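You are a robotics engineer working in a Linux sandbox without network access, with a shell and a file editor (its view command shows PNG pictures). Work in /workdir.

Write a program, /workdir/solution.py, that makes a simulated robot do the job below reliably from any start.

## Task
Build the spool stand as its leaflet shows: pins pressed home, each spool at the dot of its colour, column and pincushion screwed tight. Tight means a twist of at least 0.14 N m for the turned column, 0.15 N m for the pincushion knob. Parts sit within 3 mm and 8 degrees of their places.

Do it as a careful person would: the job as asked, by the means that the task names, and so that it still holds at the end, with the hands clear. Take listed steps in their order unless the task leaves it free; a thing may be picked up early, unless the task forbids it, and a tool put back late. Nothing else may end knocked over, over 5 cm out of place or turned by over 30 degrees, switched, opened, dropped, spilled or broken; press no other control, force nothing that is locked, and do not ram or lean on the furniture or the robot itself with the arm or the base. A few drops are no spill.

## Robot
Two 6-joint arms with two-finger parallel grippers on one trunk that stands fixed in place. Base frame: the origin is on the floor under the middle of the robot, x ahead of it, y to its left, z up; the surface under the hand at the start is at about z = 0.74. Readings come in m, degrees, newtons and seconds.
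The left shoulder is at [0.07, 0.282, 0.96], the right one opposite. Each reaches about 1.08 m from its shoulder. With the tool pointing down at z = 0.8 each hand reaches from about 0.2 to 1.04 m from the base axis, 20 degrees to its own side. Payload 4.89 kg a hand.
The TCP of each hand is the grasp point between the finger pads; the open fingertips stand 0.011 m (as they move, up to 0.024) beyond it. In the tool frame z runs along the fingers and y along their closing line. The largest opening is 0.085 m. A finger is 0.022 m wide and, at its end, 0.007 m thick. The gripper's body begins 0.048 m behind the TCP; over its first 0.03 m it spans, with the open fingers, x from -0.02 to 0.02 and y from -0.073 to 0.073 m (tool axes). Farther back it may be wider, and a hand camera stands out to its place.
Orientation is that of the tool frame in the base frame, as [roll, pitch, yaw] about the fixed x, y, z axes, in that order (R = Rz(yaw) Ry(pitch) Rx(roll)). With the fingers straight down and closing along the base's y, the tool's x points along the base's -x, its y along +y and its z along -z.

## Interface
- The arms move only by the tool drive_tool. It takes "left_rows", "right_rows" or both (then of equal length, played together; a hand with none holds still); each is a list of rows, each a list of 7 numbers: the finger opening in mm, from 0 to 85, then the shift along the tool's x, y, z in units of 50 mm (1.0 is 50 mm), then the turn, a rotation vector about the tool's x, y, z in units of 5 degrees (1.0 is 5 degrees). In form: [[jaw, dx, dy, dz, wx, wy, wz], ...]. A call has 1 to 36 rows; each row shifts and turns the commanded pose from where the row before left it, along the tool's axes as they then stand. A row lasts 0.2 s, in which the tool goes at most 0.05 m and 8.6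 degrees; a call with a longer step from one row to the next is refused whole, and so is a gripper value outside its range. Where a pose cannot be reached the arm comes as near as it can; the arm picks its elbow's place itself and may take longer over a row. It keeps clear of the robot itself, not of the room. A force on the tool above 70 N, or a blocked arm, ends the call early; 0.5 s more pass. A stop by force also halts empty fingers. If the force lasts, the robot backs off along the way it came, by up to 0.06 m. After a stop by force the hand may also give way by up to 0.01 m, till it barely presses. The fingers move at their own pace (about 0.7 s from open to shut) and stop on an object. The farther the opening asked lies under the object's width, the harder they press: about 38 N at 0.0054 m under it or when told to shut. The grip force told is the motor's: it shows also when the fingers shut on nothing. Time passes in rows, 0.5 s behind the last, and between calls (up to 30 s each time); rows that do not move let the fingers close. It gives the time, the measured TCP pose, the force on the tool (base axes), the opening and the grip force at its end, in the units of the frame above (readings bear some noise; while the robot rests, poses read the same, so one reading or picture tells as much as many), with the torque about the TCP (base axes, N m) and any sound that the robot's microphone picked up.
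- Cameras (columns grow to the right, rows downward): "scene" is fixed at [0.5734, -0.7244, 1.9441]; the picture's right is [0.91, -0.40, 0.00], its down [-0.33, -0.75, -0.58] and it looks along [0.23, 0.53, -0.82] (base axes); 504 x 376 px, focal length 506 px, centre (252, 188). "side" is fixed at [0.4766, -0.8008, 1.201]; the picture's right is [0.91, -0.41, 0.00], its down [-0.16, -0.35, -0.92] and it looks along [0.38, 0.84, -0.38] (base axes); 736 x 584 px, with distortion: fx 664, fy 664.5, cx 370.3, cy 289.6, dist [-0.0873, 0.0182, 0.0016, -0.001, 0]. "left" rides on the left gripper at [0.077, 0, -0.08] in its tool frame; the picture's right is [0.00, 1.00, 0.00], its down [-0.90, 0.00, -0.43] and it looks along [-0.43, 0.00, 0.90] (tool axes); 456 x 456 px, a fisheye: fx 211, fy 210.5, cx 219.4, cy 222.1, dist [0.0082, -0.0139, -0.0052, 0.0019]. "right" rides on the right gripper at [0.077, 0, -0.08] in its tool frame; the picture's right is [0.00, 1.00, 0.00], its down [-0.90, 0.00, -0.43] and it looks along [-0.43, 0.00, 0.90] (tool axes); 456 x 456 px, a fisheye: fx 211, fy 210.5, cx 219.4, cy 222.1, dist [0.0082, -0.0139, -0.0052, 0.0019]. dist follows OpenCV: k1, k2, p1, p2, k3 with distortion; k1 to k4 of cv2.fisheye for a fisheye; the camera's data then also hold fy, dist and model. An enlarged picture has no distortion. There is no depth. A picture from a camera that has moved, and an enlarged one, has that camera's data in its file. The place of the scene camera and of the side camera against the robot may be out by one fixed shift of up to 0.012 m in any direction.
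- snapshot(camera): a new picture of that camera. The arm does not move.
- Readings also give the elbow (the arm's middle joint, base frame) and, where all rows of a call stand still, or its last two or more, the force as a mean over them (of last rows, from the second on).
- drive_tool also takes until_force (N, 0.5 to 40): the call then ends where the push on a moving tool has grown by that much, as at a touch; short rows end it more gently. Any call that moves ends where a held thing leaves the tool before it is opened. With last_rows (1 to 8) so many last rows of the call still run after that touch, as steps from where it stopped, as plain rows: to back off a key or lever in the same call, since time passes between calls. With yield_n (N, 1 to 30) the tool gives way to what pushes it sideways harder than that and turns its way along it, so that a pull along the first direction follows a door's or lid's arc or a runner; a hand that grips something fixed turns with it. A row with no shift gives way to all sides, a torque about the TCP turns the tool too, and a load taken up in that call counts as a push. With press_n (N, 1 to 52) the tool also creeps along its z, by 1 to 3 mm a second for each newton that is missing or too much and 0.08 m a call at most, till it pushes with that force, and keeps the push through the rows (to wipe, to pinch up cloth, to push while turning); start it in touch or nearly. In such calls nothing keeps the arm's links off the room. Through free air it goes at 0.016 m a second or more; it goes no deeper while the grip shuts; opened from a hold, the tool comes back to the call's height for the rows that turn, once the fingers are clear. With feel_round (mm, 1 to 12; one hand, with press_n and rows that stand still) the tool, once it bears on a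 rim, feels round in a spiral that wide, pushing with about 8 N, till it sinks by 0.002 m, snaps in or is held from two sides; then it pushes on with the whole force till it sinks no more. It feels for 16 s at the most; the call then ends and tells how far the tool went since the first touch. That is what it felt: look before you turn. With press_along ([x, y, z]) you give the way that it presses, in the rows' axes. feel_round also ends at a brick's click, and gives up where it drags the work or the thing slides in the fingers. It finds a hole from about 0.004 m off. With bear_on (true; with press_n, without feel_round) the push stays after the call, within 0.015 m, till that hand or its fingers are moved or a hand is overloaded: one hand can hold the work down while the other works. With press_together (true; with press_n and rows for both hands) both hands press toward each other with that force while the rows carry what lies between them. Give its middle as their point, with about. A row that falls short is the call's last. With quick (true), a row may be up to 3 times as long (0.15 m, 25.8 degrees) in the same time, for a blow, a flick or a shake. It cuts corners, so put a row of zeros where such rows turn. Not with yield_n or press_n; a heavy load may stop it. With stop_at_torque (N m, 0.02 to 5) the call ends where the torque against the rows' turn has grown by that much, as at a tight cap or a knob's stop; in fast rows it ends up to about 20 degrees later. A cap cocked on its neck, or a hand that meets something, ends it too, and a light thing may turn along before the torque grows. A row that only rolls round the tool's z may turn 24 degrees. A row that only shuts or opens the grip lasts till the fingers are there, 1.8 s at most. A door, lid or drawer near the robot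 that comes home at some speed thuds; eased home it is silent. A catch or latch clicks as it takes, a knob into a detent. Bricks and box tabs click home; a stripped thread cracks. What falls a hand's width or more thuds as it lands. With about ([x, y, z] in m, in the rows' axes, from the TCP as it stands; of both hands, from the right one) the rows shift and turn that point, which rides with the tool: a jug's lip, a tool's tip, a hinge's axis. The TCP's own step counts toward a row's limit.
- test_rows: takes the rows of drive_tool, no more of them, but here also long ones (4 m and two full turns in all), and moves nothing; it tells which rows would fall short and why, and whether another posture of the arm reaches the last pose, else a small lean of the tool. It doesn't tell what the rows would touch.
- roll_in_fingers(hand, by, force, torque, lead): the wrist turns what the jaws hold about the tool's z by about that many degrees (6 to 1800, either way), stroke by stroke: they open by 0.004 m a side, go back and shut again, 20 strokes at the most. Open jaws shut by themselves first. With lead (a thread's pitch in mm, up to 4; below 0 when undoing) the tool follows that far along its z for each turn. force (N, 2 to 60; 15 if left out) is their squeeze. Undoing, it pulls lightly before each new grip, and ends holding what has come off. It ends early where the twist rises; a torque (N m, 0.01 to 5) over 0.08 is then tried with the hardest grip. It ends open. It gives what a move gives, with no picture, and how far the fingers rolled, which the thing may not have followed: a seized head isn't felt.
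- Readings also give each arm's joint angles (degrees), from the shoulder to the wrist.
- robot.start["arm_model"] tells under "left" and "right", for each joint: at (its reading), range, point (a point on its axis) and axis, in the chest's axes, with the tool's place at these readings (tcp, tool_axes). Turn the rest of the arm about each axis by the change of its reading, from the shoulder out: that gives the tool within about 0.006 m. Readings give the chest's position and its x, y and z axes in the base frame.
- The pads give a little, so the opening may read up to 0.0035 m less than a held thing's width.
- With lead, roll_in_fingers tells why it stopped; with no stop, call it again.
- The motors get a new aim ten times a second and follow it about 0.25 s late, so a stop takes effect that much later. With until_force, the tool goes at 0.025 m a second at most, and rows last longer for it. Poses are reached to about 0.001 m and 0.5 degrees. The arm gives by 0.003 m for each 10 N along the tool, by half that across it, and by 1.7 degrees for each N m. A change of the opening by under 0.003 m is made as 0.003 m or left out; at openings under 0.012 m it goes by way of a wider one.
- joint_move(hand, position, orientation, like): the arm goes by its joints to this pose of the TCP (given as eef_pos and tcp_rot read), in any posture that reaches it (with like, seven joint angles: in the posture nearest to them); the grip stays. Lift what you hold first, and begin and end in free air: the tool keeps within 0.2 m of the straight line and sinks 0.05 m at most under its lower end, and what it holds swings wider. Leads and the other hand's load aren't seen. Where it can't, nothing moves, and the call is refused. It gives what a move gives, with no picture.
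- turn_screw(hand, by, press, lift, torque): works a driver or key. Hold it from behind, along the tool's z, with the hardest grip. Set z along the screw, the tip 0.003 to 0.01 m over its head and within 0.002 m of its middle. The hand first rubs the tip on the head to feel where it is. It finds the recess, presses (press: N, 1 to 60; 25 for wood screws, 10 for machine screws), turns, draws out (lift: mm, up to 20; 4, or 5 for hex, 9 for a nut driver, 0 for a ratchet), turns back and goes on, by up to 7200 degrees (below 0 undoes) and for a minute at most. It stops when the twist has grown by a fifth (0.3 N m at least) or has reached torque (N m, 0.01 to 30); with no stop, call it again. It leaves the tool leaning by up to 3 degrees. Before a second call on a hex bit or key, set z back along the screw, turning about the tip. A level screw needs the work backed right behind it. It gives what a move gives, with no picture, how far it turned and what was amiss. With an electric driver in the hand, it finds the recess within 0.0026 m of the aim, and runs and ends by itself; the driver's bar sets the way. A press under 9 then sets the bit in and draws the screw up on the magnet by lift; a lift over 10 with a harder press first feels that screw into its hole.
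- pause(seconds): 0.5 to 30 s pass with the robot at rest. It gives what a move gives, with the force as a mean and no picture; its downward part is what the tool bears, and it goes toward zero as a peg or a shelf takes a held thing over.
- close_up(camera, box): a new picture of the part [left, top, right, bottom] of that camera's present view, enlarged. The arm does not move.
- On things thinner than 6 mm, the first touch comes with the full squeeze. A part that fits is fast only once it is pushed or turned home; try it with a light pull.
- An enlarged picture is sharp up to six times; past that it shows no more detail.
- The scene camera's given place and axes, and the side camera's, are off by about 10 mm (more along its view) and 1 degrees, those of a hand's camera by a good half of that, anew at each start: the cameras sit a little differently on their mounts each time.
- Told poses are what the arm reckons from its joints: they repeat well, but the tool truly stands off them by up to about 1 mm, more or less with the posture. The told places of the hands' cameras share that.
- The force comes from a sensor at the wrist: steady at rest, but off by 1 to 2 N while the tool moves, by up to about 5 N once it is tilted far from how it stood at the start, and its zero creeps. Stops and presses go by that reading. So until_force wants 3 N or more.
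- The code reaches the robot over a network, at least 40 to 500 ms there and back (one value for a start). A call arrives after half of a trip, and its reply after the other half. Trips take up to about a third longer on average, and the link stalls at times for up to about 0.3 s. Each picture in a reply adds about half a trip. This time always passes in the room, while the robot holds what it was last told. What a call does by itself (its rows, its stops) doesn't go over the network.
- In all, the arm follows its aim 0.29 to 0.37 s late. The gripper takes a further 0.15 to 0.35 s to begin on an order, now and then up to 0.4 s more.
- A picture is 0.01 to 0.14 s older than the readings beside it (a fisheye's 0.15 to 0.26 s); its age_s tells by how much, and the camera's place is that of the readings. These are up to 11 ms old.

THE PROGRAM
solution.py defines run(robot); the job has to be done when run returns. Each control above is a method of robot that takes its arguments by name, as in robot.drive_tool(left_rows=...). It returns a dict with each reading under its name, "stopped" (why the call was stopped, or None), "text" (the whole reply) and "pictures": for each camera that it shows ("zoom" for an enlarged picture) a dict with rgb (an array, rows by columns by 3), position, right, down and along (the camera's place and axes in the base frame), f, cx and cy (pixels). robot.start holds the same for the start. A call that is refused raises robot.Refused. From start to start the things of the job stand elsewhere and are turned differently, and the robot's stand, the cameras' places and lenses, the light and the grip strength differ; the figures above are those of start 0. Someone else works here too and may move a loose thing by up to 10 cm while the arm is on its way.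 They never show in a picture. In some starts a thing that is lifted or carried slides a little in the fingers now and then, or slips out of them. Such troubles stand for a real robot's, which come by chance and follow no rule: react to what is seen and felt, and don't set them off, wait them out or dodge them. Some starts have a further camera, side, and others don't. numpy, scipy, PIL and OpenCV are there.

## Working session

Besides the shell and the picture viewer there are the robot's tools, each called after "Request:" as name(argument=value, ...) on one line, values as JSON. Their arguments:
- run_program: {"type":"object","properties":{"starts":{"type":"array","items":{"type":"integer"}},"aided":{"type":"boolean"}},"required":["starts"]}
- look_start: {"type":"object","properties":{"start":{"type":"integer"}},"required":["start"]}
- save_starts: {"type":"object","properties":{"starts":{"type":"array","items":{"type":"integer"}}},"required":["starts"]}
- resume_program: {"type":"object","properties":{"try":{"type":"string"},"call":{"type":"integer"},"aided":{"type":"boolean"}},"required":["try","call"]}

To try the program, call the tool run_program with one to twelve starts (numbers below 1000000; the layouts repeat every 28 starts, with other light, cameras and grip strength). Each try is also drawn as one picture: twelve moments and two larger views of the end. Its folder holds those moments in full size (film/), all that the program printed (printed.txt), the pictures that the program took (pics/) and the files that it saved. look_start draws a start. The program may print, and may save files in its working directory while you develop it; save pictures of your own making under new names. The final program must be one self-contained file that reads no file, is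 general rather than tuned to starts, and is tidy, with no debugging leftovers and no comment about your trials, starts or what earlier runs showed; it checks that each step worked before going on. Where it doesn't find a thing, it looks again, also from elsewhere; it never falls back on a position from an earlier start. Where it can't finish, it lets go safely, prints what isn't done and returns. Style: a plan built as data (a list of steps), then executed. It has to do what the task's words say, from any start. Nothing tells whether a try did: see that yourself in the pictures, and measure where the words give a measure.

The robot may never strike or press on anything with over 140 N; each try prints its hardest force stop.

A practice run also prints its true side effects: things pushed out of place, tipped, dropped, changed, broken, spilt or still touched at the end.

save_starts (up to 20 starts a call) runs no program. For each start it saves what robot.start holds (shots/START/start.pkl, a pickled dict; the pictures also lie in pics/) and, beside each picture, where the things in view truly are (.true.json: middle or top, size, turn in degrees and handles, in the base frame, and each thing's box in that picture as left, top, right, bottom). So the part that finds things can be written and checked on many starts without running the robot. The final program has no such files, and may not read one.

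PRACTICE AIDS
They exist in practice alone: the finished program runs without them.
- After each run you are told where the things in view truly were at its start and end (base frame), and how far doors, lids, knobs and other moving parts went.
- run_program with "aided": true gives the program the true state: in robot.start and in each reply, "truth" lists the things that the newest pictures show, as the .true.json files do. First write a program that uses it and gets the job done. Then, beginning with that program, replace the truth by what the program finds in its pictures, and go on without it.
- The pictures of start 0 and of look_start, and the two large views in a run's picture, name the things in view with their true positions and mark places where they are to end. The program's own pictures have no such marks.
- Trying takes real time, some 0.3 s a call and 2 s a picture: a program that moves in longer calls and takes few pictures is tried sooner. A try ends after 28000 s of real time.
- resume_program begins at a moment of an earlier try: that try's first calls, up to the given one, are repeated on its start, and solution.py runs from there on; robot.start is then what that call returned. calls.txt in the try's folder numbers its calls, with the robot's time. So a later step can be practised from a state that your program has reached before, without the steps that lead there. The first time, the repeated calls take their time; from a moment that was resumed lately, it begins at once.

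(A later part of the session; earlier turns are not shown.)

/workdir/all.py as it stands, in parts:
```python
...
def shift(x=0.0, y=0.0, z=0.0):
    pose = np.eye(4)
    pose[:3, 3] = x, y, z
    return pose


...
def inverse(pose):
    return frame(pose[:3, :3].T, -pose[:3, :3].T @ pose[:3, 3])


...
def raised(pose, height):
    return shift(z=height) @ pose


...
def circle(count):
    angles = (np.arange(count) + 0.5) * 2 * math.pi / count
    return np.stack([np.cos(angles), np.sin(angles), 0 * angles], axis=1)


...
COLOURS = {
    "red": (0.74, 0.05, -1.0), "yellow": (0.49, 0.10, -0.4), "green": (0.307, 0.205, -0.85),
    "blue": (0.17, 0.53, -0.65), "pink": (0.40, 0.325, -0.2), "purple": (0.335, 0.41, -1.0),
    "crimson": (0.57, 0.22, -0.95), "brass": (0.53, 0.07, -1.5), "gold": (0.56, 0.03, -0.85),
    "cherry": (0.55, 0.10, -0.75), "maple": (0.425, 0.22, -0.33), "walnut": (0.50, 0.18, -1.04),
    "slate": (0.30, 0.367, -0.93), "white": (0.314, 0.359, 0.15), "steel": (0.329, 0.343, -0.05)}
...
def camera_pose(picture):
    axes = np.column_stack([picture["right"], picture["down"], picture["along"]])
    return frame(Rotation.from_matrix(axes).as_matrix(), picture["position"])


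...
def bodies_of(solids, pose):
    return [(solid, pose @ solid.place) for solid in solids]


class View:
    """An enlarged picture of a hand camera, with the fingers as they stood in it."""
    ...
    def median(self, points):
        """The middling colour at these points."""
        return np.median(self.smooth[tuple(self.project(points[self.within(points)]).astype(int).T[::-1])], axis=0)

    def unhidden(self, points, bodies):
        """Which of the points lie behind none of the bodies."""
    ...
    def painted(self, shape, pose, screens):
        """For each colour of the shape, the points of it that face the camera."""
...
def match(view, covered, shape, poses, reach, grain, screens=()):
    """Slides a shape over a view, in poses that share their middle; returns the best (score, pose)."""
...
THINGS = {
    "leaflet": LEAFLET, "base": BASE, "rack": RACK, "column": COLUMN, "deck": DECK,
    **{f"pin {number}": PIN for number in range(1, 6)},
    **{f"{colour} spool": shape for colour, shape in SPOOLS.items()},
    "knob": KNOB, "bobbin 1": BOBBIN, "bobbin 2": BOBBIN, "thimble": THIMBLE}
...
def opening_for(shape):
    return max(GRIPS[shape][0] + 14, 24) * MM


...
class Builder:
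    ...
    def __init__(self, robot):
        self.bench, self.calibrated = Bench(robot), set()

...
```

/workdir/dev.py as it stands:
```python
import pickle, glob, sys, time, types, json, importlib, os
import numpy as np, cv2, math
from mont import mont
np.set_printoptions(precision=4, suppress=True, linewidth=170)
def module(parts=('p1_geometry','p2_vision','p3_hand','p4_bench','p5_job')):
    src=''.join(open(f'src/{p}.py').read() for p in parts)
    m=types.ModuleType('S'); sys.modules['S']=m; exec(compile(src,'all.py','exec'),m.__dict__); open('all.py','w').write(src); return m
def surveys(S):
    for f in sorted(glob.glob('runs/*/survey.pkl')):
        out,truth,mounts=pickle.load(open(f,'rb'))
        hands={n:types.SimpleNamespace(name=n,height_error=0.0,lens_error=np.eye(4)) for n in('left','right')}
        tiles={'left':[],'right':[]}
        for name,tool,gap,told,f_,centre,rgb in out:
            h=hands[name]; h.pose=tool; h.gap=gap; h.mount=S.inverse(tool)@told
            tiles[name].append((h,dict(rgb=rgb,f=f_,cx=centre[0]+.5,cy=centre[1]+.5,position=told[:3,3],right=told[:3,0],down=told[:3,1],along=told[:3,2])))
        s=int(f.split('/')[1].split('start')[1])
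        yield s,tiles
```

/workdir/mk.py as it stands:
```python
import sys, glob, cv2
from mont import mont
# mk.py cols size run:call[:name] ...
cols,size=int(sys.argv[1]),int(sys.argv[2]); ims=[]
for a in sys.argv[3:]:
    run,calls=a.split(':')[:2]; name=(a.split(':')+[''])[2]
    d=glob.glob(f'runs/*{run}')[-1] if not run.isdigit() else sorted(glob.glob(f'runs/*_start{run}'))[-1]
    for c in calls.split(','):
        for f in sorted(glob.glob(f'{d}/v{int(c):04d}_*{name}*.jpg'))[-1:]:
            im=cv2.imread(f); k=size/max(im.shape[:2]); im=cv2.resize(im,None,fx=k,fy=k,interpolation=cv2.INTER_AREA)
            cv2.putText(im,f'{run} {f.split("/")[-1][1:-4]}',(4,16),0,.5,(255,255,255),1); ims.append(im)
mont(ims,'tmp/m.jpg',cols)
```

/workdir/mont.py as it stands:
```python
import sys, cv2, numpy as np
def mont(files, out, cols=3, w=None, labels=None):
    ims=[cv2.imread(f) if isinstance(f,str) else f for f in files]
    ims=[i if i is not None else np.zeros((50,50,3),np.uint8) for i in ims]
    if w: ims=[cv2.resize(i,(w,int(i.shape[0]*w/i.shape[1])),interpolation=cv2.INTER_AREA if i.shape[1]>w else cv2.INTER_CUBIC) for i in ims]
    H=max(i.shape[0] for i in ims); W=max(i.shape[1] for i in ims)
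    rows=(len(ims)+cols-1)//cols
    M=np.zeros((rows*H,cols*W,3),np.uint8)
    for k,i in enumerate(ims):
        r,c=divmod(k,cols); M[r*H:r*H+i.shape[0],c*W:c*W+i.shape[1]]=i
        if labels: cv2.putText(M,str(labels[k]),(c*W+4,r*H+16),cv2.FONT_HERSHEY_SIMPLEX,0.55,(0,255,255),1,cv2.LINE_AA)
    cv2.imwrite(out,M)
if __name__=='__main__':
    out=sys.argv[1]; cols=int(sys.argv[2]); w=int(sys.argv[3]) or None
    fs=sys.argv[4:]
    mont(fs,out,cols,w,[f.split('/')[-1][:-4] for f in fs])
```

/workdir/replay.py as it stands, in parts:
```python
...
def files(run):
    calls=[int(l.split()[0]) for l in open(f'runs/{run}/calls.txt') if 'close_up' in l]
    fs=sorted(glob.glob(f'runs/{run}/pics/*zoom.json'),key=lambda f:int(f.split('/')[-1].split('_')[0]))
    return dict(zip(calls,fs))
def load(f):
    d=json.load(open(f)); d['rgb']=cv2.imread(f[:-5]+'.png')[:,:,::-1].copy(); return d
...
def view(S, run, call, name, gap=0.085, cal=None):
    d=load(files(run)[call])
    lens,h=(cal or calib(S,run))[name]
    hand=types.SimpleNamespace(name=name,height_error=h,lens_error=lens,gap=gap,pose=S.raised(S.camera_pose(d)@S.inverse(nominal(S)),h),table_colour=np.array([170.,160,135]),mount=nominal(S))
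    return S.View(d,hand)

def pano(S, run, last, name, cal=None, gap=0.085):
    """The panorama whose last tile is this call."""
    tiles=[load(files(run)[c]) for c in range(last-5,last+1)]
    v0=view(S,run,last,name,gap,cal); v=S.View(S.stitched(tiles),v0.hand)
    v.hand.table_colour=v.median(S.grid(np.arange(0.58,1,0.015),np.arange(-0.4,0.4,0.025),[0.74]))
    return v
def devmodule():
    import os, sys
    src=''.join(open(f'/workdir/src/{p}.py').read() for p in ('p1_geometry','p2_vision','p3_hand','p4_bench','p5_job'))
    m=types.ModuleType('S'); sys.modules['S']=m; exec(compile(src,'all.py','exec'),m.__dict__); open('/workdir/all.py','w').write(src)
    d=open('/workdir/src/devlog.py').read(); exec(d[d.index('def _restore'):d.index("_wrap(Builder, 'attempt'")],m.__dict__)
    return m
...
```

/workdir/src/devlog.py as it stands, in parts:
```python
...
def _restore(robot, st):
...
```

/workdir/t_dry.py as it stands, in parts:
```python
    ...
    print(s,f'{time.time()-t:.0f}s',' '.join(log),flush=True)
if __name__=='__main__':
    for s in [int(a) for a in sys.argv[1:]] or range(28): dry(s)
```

```bash
cd /workdir && W=200 ./lg 011_start204 268 277 | grep -v free:; W=150 ./lg 011_start204 277 345 | grep -E "yellow|STEP"; echo; W=200 ./lg 011_start208 524 590 | grep -v -E "free:| n3 |recognise [^k]"; python mk.py 4 480 211:386,387,388,389 208:530,588 204:292,284
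```

```text
[269 570s] settle yellow spool score 0.77 moved [ 0.8 -1.2 -0.2] at [ 854.1 -116.4 764.4] truth-est [-1.1 0.4 0.6]
[270 572s] r n3 [ 853.4 -116.4 853.6] roll -3.3 F [0.9 0. 0.1] Tz 0.01 gap 46.4 
[271 574s] r n3 [ 853.3 -116.3 853.7] roll -3.3 F [ 0.7 -0.4 -0.1] Tz 0.03 gap 46.4 
[272 577s] r n14 {until_force: 5} [ 853.6 -116.4 794.6] roll -3.3 F [0.8 0.3 0.6] Tz 0.02 gap 46.4 
[273 579s] r n1 [ 853.6 -116.4 794.8] roll -3.3 F [0.2 0.3 0. ] Tz 0.01 gap 32.1 
[274 579s] fit yellow spool in hand share 0.90 moved [-0.2 -0.2 -0. ] turned [ 0.2 0.1 -0.3] at [ 854.3 -116.4 764.5] truth-est [-1.3 -0.6 0.5]
[276 584s] r n15 [731.2 -34.2 955. ] roll -14.1 F [ 0.4 0.2 -0.5] Tz -0.01 gap 0.0 STOP7 the held thing left the tool; the commanded pose is now the measured one {heard: thud, stopped in row 7 (right 
[276 584s] TROUBLE the yellow spool slipped out of the fingers
[276 584s] PREPARE
[277 585s] r n1 [731.1 -34. 955.3] roll -14.2 F [ 0.1 0. -0.2] Tz 0.01 gap 20.0 
[295 601s] recognise yellow spool 0.67 [806.6 -80. 764.7] tipped 0
[295 601s] STEP yellow spool
[295 601s] take yellow spool right slant -15 for rest [596.6 18.6 763.9]
[297 616s] settle yellow spool score 0.81 moved [ 0.2 0.8 -0.3] at [806.8 -79.2 764.4] truth-est [-0.8 0.2 0.6]
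[301 623s] fit yellow spool in hand share 0.88 moved [ 0.2 -0.2 -0. ] turned [ 0.1 0. -0.1] at [806.8 -79.9 764.4] truth-est [-0.8 -0.1 0.6]
[304 629s] fit yellow spool in hand share 0.89 moved [ 0.4 0.2 -0. ] turned [-0.6 0.1 0.7] at [595.8 18.2 880.1] truth-est [ 0.2 -0.2 -0.1]
[308 639s] release yellow spool at [596.3 18.8 764.1]
[312 643s] fit yellow spool share 0.94 moved [ 0.2 -0.7 0.4] turned [ 0.1 0. -0. ] at [596.5 18.1 789.1] truth-est [-0.5 -1.1 -0.1]
[312 643s] STEP green spool
[332 682s] STEP blue spool

[524 1008s] STEP knob
[524 1008s] take knob left slant 0 for screw [653.9 118.6 906. ]
[526 1012s] settle knob score 0.65 moved [-0.4 0.7 -0.3] at [609.6 -59.3 758.5] truth-est [ 1.4 -1.7 0.5]
[528 1018s] l n17 {until_force: 5} [610. -59.7 767.4] roll 3.9 F [ 0. -0.6 0.8] Tz 0.01 gap 62.0 
[529 1020s] l n1 [610. -59.8 767.6] roll 3.9 F [ 0. -0.7 0.9] Tz 0.02 gap 47.1 
[530 1020s] fit knob in hand share 0.81 moved [-2.7 -0.1 -0. ] turned [-0.3 -0.1 -0. ] at [611.8 -60.9 758.5] truth-est [-0.8 -0.1 0.5]
[532 1024s] l n13 [642. 30.1 950.7] roll 0.4 F [-0.1 -0.7 0.6] Tz -0.01 gap 6.8 STOP7 the held thing left the tool; the commanded pose is now the measured one {stopped in row 7 (left hand): the held t
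[532 1024s] TROUBLE the knob slipped out of the fingers
[532 1024s] PREPARE
[533 1026s] l n1 [642. 30.2 951. ] roll 0.4 F [ 0. -1.3 0.5] Tz -0.01 gap 26.7 
[535 1031s] l n1 [ 483.8 259.7 1180.4] roll 4.3 F [-0.2 -1.7 0.4] Tz 0.14 gap 85.3 
[549 1036s] fit base share 0.75 moved [-0.5 1. 0. ] turned [0. 0. 0.1] at [653.3 119.5 752.3] truth-est [-0.3 -0.5 -0.8]
[549 1036s] fit base share 0.75 moved [ 0.4 -1. -0. ] turned [0. 0. 0.] at [653.8 118.6 752.2] truth-est [-0.8 0.4 -0.7]
[549 1036s] recognise knob 0.44 [ 494.9 -209.8 759. ] tipped 0
[565 1054s] recognise knob 0.00 
[581 1072s] recognise knob 0.00 
[581 1072s] STEP knob
[581 1072s] take knob right slant 0 for screw [653.8 118.6 906. ]
[583 1080s] settle knob score 0.44 moved [ 4.6 -1. 0.3] at [ 499.5 -210.8 759.3] truth-est [-3.5 1.8 -1.3]
[586 1086s] r n15 {until_force: 5} [ 499.5 -210.4 769. ] roll -5.4 F [-0.4 -0.4 -0.7] Tz 0.01 gap 62.3 
[587 1088s] r n1 [ 499.5 -210.4 769.1] roll -5.4 F [-0.4 -0.6 -1. ] Tz 0.01 gap 48.0 
[588 1088s] fit knob in hand share 0.25 moved [0. 0. 0.] turned [0. 0. 0.] at [ 499.4 -210.5 759.3] truth-est [-3.4 -0.5 -1.3]
[588 1088s] fit knob in hand share 0.80 moved [ 7.6 -0.4 -13.3] turned [ -2.8 -17.3 -1.9] at [ 492.1 -212.8 772.6] truth-est [ 3.9 1.8 -14.6]
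[589 1091s] TROUBLE a pose is out of reach
[589 1091s] PREPARE
```

View /workdir/tmp/m.jpg

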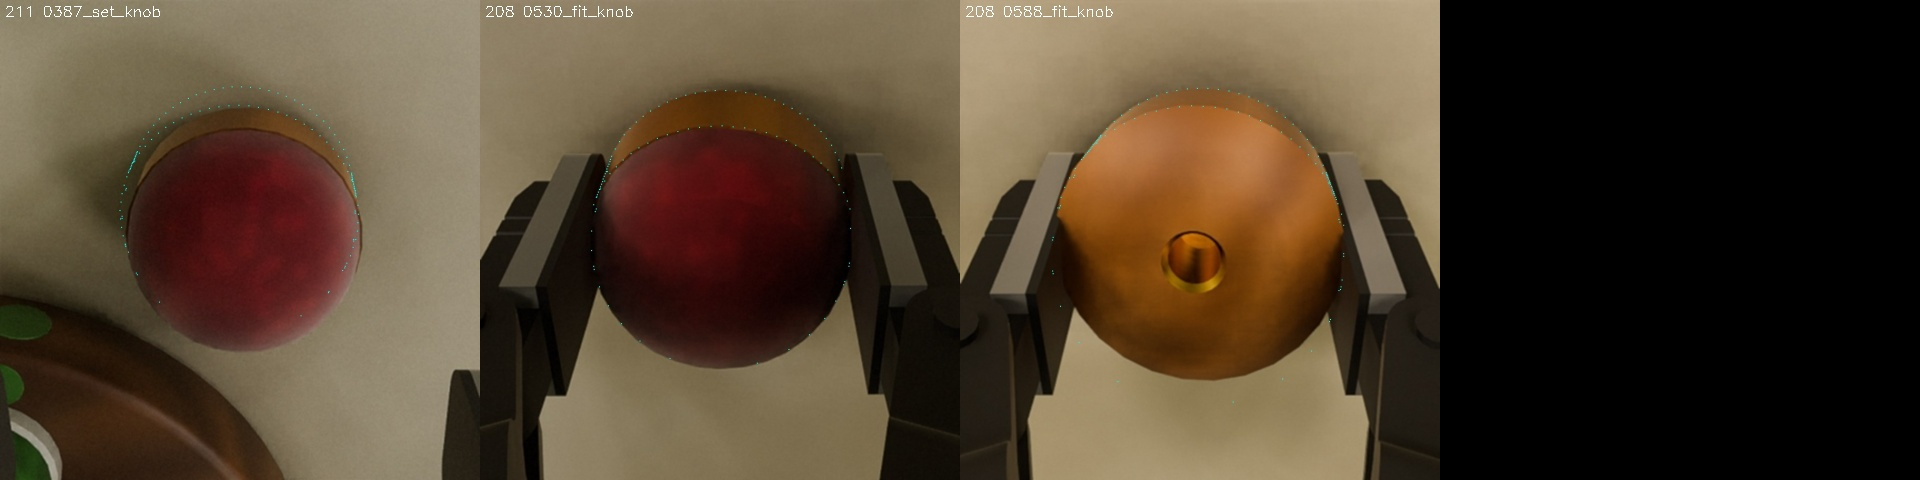

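```bash
cd /workdir && head -5 runs/011_start208/calls.txt | cut -c1-300; ls runs/011_start208/pics | head; cat runs/011_start208/pics/$(ls runs/011_start208/pics | grep zoom.json | head -1); echo; grep -h -c "snap" runs/011_*/log.txt | tr '\n' ' '; grep -h "press_n: 1[5-7]\|'press_n': 1[5-7]\|'press_n': 2" runs/011_*/log.txt | sed -E "s/.*F (\[[^]]*\]).*gf [0-9.]+/\1/" | cut -c1-60 | awk '{k=($0~/snap/)?"snap":"none"; c[k]++} END{for(k in c)print k,c[k]}'
```

```text
1 3.1 s drive_tool
2 5.3 s drive_tool
3 5.4 s close_up
4 5.5 s close_up
5 5.7 s close_up
000_left.json
000_left.png
000_right.json
000_right.png
000_scene.json
000_scene.png
000_side.json
000_side.png
004_zoom.json
004_zoom.png
{"position": [0.3797, 0.2606, 1.22], "right": [0.0005, 1.0, -0.0043], "down": [0.6348, 0.003, 0.7727], "along": [0.7727, -0.003, -0.6348], "f": 556.3, "cx": 564.7, "cy": 553.3, "age_s": 0.198}
5 0 0 1 5 5 3 1 5 5 0 5 none 6
snap 35
```

```bash
cd /workdir && cat > data.py <<'E'
"""Records of the enlarged pictures of batch 011."""
from dev import *; import replay, re, functools
def records(batch='011'):
    out=[]
    for d in sorted(glob.glob(f'runs/{batch}_start*')):
        run=d.split('/')[1]; hand='left'; gap={'left':.085,'right':.085}; slant=0; seen=set(); cal=0; joint=None; seat=None; ntry=0
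        for l in open(d+'/log.txt'):
            m=re.match(r'\[(\d+) \d+s\] +(.*)',l)
            if not m: continue
            call,t=int(m[1]),m[2]
            if t.startswith('calibrated'): cal+=1; hand='right'
            if q:=re.match(r'take (.*) (left|right) slant (\S+) for (\w+) \[(.*)\]',t):
                hand,slant,joint,seat=q[2],float(q[3]),q[4],np.array(q[5].split(),float)/1000; gap[hand]=None; part=q[1]; ntry=0
            if q:=re.match(r'([lr]) n\d+ .* gap ([\d.]+)',t): gap['left' if q[1]=='l' else 'right']=float(q[2])/1000
            q=re.match(r'(settle|fit) (.*?)( in hand)? (score|share) (\S+) moved \[(.*?)\].* at \[(.*?)\] *(truth-est \[(.*?)\])?',t)
            if q and call not in seen and os.path.exists(d+f'/v{call:04d}_{"set" if q[1]=="settle" else "fit"}_{q[2].replace(" ","")}.jpg') and not os.path.exists(d+f'/v{call:04d}_pano.jpg'):
                seen.add(call); at=np.array(q[7].split(),float)/1000; te=np.array(q[9].split(),float)/1000 if q[9] else None
                kind='calib' if cal<2 else 'hover' if q[1]=='settle' else 'hand' if q[3] else 'fit'
                if kind=='hand': ntry+=1
                out.append(types.SimpleNamespace(run=run,start=int(run[9:]),call=call,hand=hand,gap=gap[hand],kind=kind,name=q[2],score=float(q[5]),at=at,moved=np.array(q[6].split(),float)/1000,
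                    truth=None if te is None or np.abs(te).max()>.038 else at+te,slant=slant,joint=joint,seat=seat,ntry=ntry))
    return out
@functools.cache
def states(run):
    return {int(f[-8:-4]):pickle.load(open(f,'rb')) for f in sorted(glob.glob(f'runs/{run}/s*.pkl'))}
def scene(S,r):
    """The bench as it was known at the step's start, and the view."""
    sts=states(r.run); k=max(c for c in sts if c<r.call); st=sts[k]
    if r.kind=='calib': st=sts[min([c for c in sts if c>=r.call] or [k])]
    b=S._restore(None,pickle.loads(pickle.dumps(st))); h=b.bench.hands[r.hand=='right']
    d=replay.load(replay.files(r.run)[r.call])
    if r.kind=='calib': h.lens_error,h.height_error=np.eye(4),0.0
    h.pose=S.raised(S.camera_pose(d)@S.inverse(h.mount),h.height_error)
    h.gap=r.gap if r.gap is not None else S.opening_for(S.THINGS[r.name]) if r.name in S.THINGS and S.THINGS[r.name] in S.GRIPS else .024
    return b.bench,h,S.View(d,h)
if __name__=='__main__':
    from collections import Counter
    print(Counter((r.kind,r.name.split()[-1] if 'spool' in r.name else r.name.split()[0]) for r in records()))
E
python data.py; cat > t_colours.py <<'E'
from data import *
S=replay.devmodule(); from collections import defaultdict
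rows=defaultdict(list)
for r in records():
    if r.kind!='hover' or r.truth is None or r.name in('column','base') or 'pin ' in r.name: continue
    b,h,v=scene(S,r); t=b.things[r.name]; sh=t.shape
    if r.truth[2]>.77: continue
    P=S.shift(r.truth[0],r.truth[1],.74)
    ring=np.concatenate([S.circle(40)*(sh.radius+k) for k in(.008,.014)])+P[:3,3]; ring=ring[v.unhidden(ring,S.bodies_of(sh.solids,P)+v.fingers)]
    loc=v.median(ring)
    f=lambda c:np.array([c[0]/c.sum(),c[2]/c.sum(),np.log(c.mean())])
    rows['table'].append((r.start,r.call,f(loc/h.table_colour),f(loc/h.table_colour)))
    for col,pts in v.painted(sh,P,v.fingers).items():
        c=v.median(pts); rows[(r.name.split()[-1] if 'spool' in r.name else r.name,col)].append((r.start,r.call,f(c/h.table_colour),f(c/loc)))
for k,x in rows.items():
    a=np.array([q[2] for q in x]); c=np.array([q[3] for q in x])
    print(k,len(x),S.COLOURS.get(k[1]),'\n   global',a.mean(0).round(3),a.std(0).round(3),a[:,2].min().round(2),a[:,2].max().round(2),' local',c.mean(0).round(3),c.std(0).round(3))
E
python t_colours.py
```

```text
Counter({('fit', 'base'): 272, ('calib', 'base'): 174, ('hand', 'pin'): 117, ('hand', 'spool'): 71, ('hand', 'column'): 60, ('hover', 'pin'): 57, ('fit', 'rack'): 55, ('hand', 'knob'): 40, ('hover', 'spool'): 36, ('fit', 'pin'): 35, ('hover', 'column'): 33, ('fit', 'spool'): 30, ('hover', 'knob'): 18, ('hover', 'base'): 14, ('hand', 'deck'): 12, ('fit', 'column'): 10, ('hover', 'deck'): 6, ('fit', 'deck'): 6, ('hover', 'bobbin'): 6, ('fit', 'knob'): 1})
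table 65 None 
   global [ 0.343  0.32  -0.131] [0.007 0.011 0.108] -0.46 0.06  local [ 0.343  0.32  -0.131] [0.007 0.011 0.108]
('spool', 'red') 7 (0.74, 0.05, -1.0) 
   global [ 0.709  0.079 -0.983] [0.021 0.019 0.126] -1.18 -0.81  local [ 0.702  0.083 -0.917] [0.02  0.019 0.067]
('spool', 'white') 36 (0.314, 0.359, 0.15) 
   global [0.312 0.362 0.154] [0.002 0.003 0.049] 0.06 0.25  local [0.305 0.372 0.242] [0.004 0.006 0.043]
('spool', 'yellow') 10 (0.49, 0.1, -0.4) 
   global [ 0.521  0.038 -0.454] [0.024 0.041 0.152] -0.79 -0.18  local [ 0.516  0.04  -0.385] [0.024 0.042 0.106]
('spool', 'green') 6 (0.307, 0.205, -0.85) 
   global [ 0.303  0.213 -0.945] [0.006 0.012 0.135] -1.15 -0.8  local [ 0.299  0.219 -0.861] [0.006 0.012 0.097]
('spool', 'blue') 6 (0.17, 0.53, -0.65) 
   global [ 0.164  0.54  -0.726] [0.007 0.006 0.11 ] -0.89 -0.54  local [ 0.16   0.548 -0.616] [0.007 0.008 0.095]
('spool', 'pink') 7 (0.4, 0.325, -0.2) 
   global [ 0.404  0.325 -0.231] [0.01  0.008 0.089] -0.39 -0.08  local [ 0.397  0.331 -0.162] [0.009 0.008 0.064]
('deck', 'maple') 6 (0.425, 0.22, -0.33) 
   global [ 0.435  0.208 -0.496] [0.006 0.007 0.06 ] -0.57 -0.41  local [ 0.416  0.232 -0.244] [0.005 0.007 0.043]
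('deck', 'cherry') 6 (0.55, 0.1, -0.75) 
   global [ 0.424  0.219 -0.456] [0.009 0.009 0.076] -0.57 -0.33  local [ 0.405  0.244 -0.203] [0.008 0.008 0.067]
('knob', 'cherry') 5 (0.55, 0.1, -0.75) 
   global [ 0.472  0.192 -0.747] [0.059 0.062 0.209] -1.03 -0.39  local [ 0.466  0.196 -0.661] [0.057 0.059 0.182]
('knob', 'crimson') 17 (0.57, 0.22, -0.95) 
   global [ 0.538  0.231 -0.958] [0.014 0.022 0.169] -1.25 -0.48  local [ 0.53   0.238 -0.852] [0.012 0.022 0.129]
```

```bash
cd /workdir && grep -h calibrated runs/011*/log.txt | sed 's/.*calibrated//' | cut -c1-60 | paste - - ; cat > t_k.py <<'E'
from data import *
S=replay.devmodule(); R=records()
ims=[]
for r in R:
    if (r.start,r.call) in((208,583),(208,588),(200,363),(200,484),(209,81),(209,78)):
        b,h,v=scene(S,r); print(r.start,r.call,r.truth,r.slant); ims.append(np.clip(v.rgb*1.2,0,255).astype(np.uint8)[:,:,::-1])
v=replay.pano(S,'011_start208',549,'right') if 0 else None
im=cv2.imread('runs/011_start208/v0549_pano.jpg'); ims.append(im)
mont(ims,'tmp/m.jpg',3,600)
E
python t_k.py; ls runs/011_start208/film
```

```text
 left [ 2.9 -5.  -8.5] [3.3 1.  2.4] 0.52 [679.6 -36.8 740. 	 right [2.4 1.8 2.9] [-1.2  0.5  1.1] 0.19 [680.3 -37.  740.
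 left [ 2.5  0.9 -2. ] [-3.1  4.3 -1.8] 0.48 [738.9   9.5 74	 left [-2.2  3.8 -3.8] [ 7.3  2.2 -4.8] -0.01 [880.2 -11.7 7
 right [-1.2 -0.   6.9] [-0.8  8.3  3. ] 0.94 [879.5 -11.5 7	 left [-1.7  2.1  2.2] [ 2.9 -0.9  2. ] 0.02 [711.1   1.2 74
 right [ 2.7 -3.  -4.3] [-2.8  1.7  3.5] -0.34 [711.4   1.  	 left [ 2.2 -0.8  2.2] [-3.   2.1  1.3] -0.17 [628.7  60.4 7
 right [3.5 3.6 5.3] [-0.8 -0.3 -1.8] 1.01 [628.5  60.9 740.	 left [-1.9  7.4  0.9] [1.1 2.5 1.3] 0.48 [737.9  87.4 740. 
 right [ 1.3 -1.1 -6.3] [ 0.6  3.8 -1.9] 0.54 [738.4  87.3 7	 left [-4.2 -1.3 -8.4] [-0.5  3.   4.5] 0.89 [747.2  -9.7 74
 right [ 6.7  2.1 -1.2] [ 0.8 -1.3 -2.8] 0.4 [746.2  -9.5 74	 left [ 2.6 -1.2  3.2] [-0.  -2.2 -1.2] 1.08 [884.9  61.2 74
 right [3.3 2.9 0.7] [-1.2 -0.4  3. ] 0.1 [885.7  61.3 740. 	 left [ 4.9  3.1 -2.4] [ 0.1  7.  -0.2] 0.08 [874.7 128.4 74
 right [ 1.  -2.6  1.2] [ 6.3 -1.4  0.9] -0.0 [874.9 128.5 7	 left [-0.6 -3.5  8.6] [ 1.2  6.5 -1.1] -0.16 [862.2   6.3 7
 right [ 2.5 -0.3 -5.6] [3.  7.2 2.8] 0.09 [861.7   7.5 740.	 left [-0.7  2.5 -9. ] [1.3 0.  2.5] -0.63 [752.8  47.7 740.
 right [ 1.6  1.6 -0.7] [ 2.1 -0.1 -2.8] -0.21 [753.4  47.6 	 left [ 5.9  2.3 -2.5] [-2.  -4.5 -2.8] -0.0 [740.   99.8 74
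 right [ 1.4  2.1 -1.3] [-6.1  3.4 -1. ] 0.23 [740.6  99.3 7	
200 363 [0.61  0.15  0.759] 0.0
200 484 [ 0.681 -0.035  0.924] 0.0
208 583 [ 0.496 -0.209  0.758] 0.0
208 588 [ 0.496 -0.211  0.758] 0.0
209 81 [0.668 0.015 0.759] 0.0
00_0s.png
01_50s.png
02_94s.png
03_155s.png
04_199s.png
05_288s.png
06_373s.png
07_518s.png
08_647s.png
09_809s.png
10_1112s.png
11_1206s.png
```

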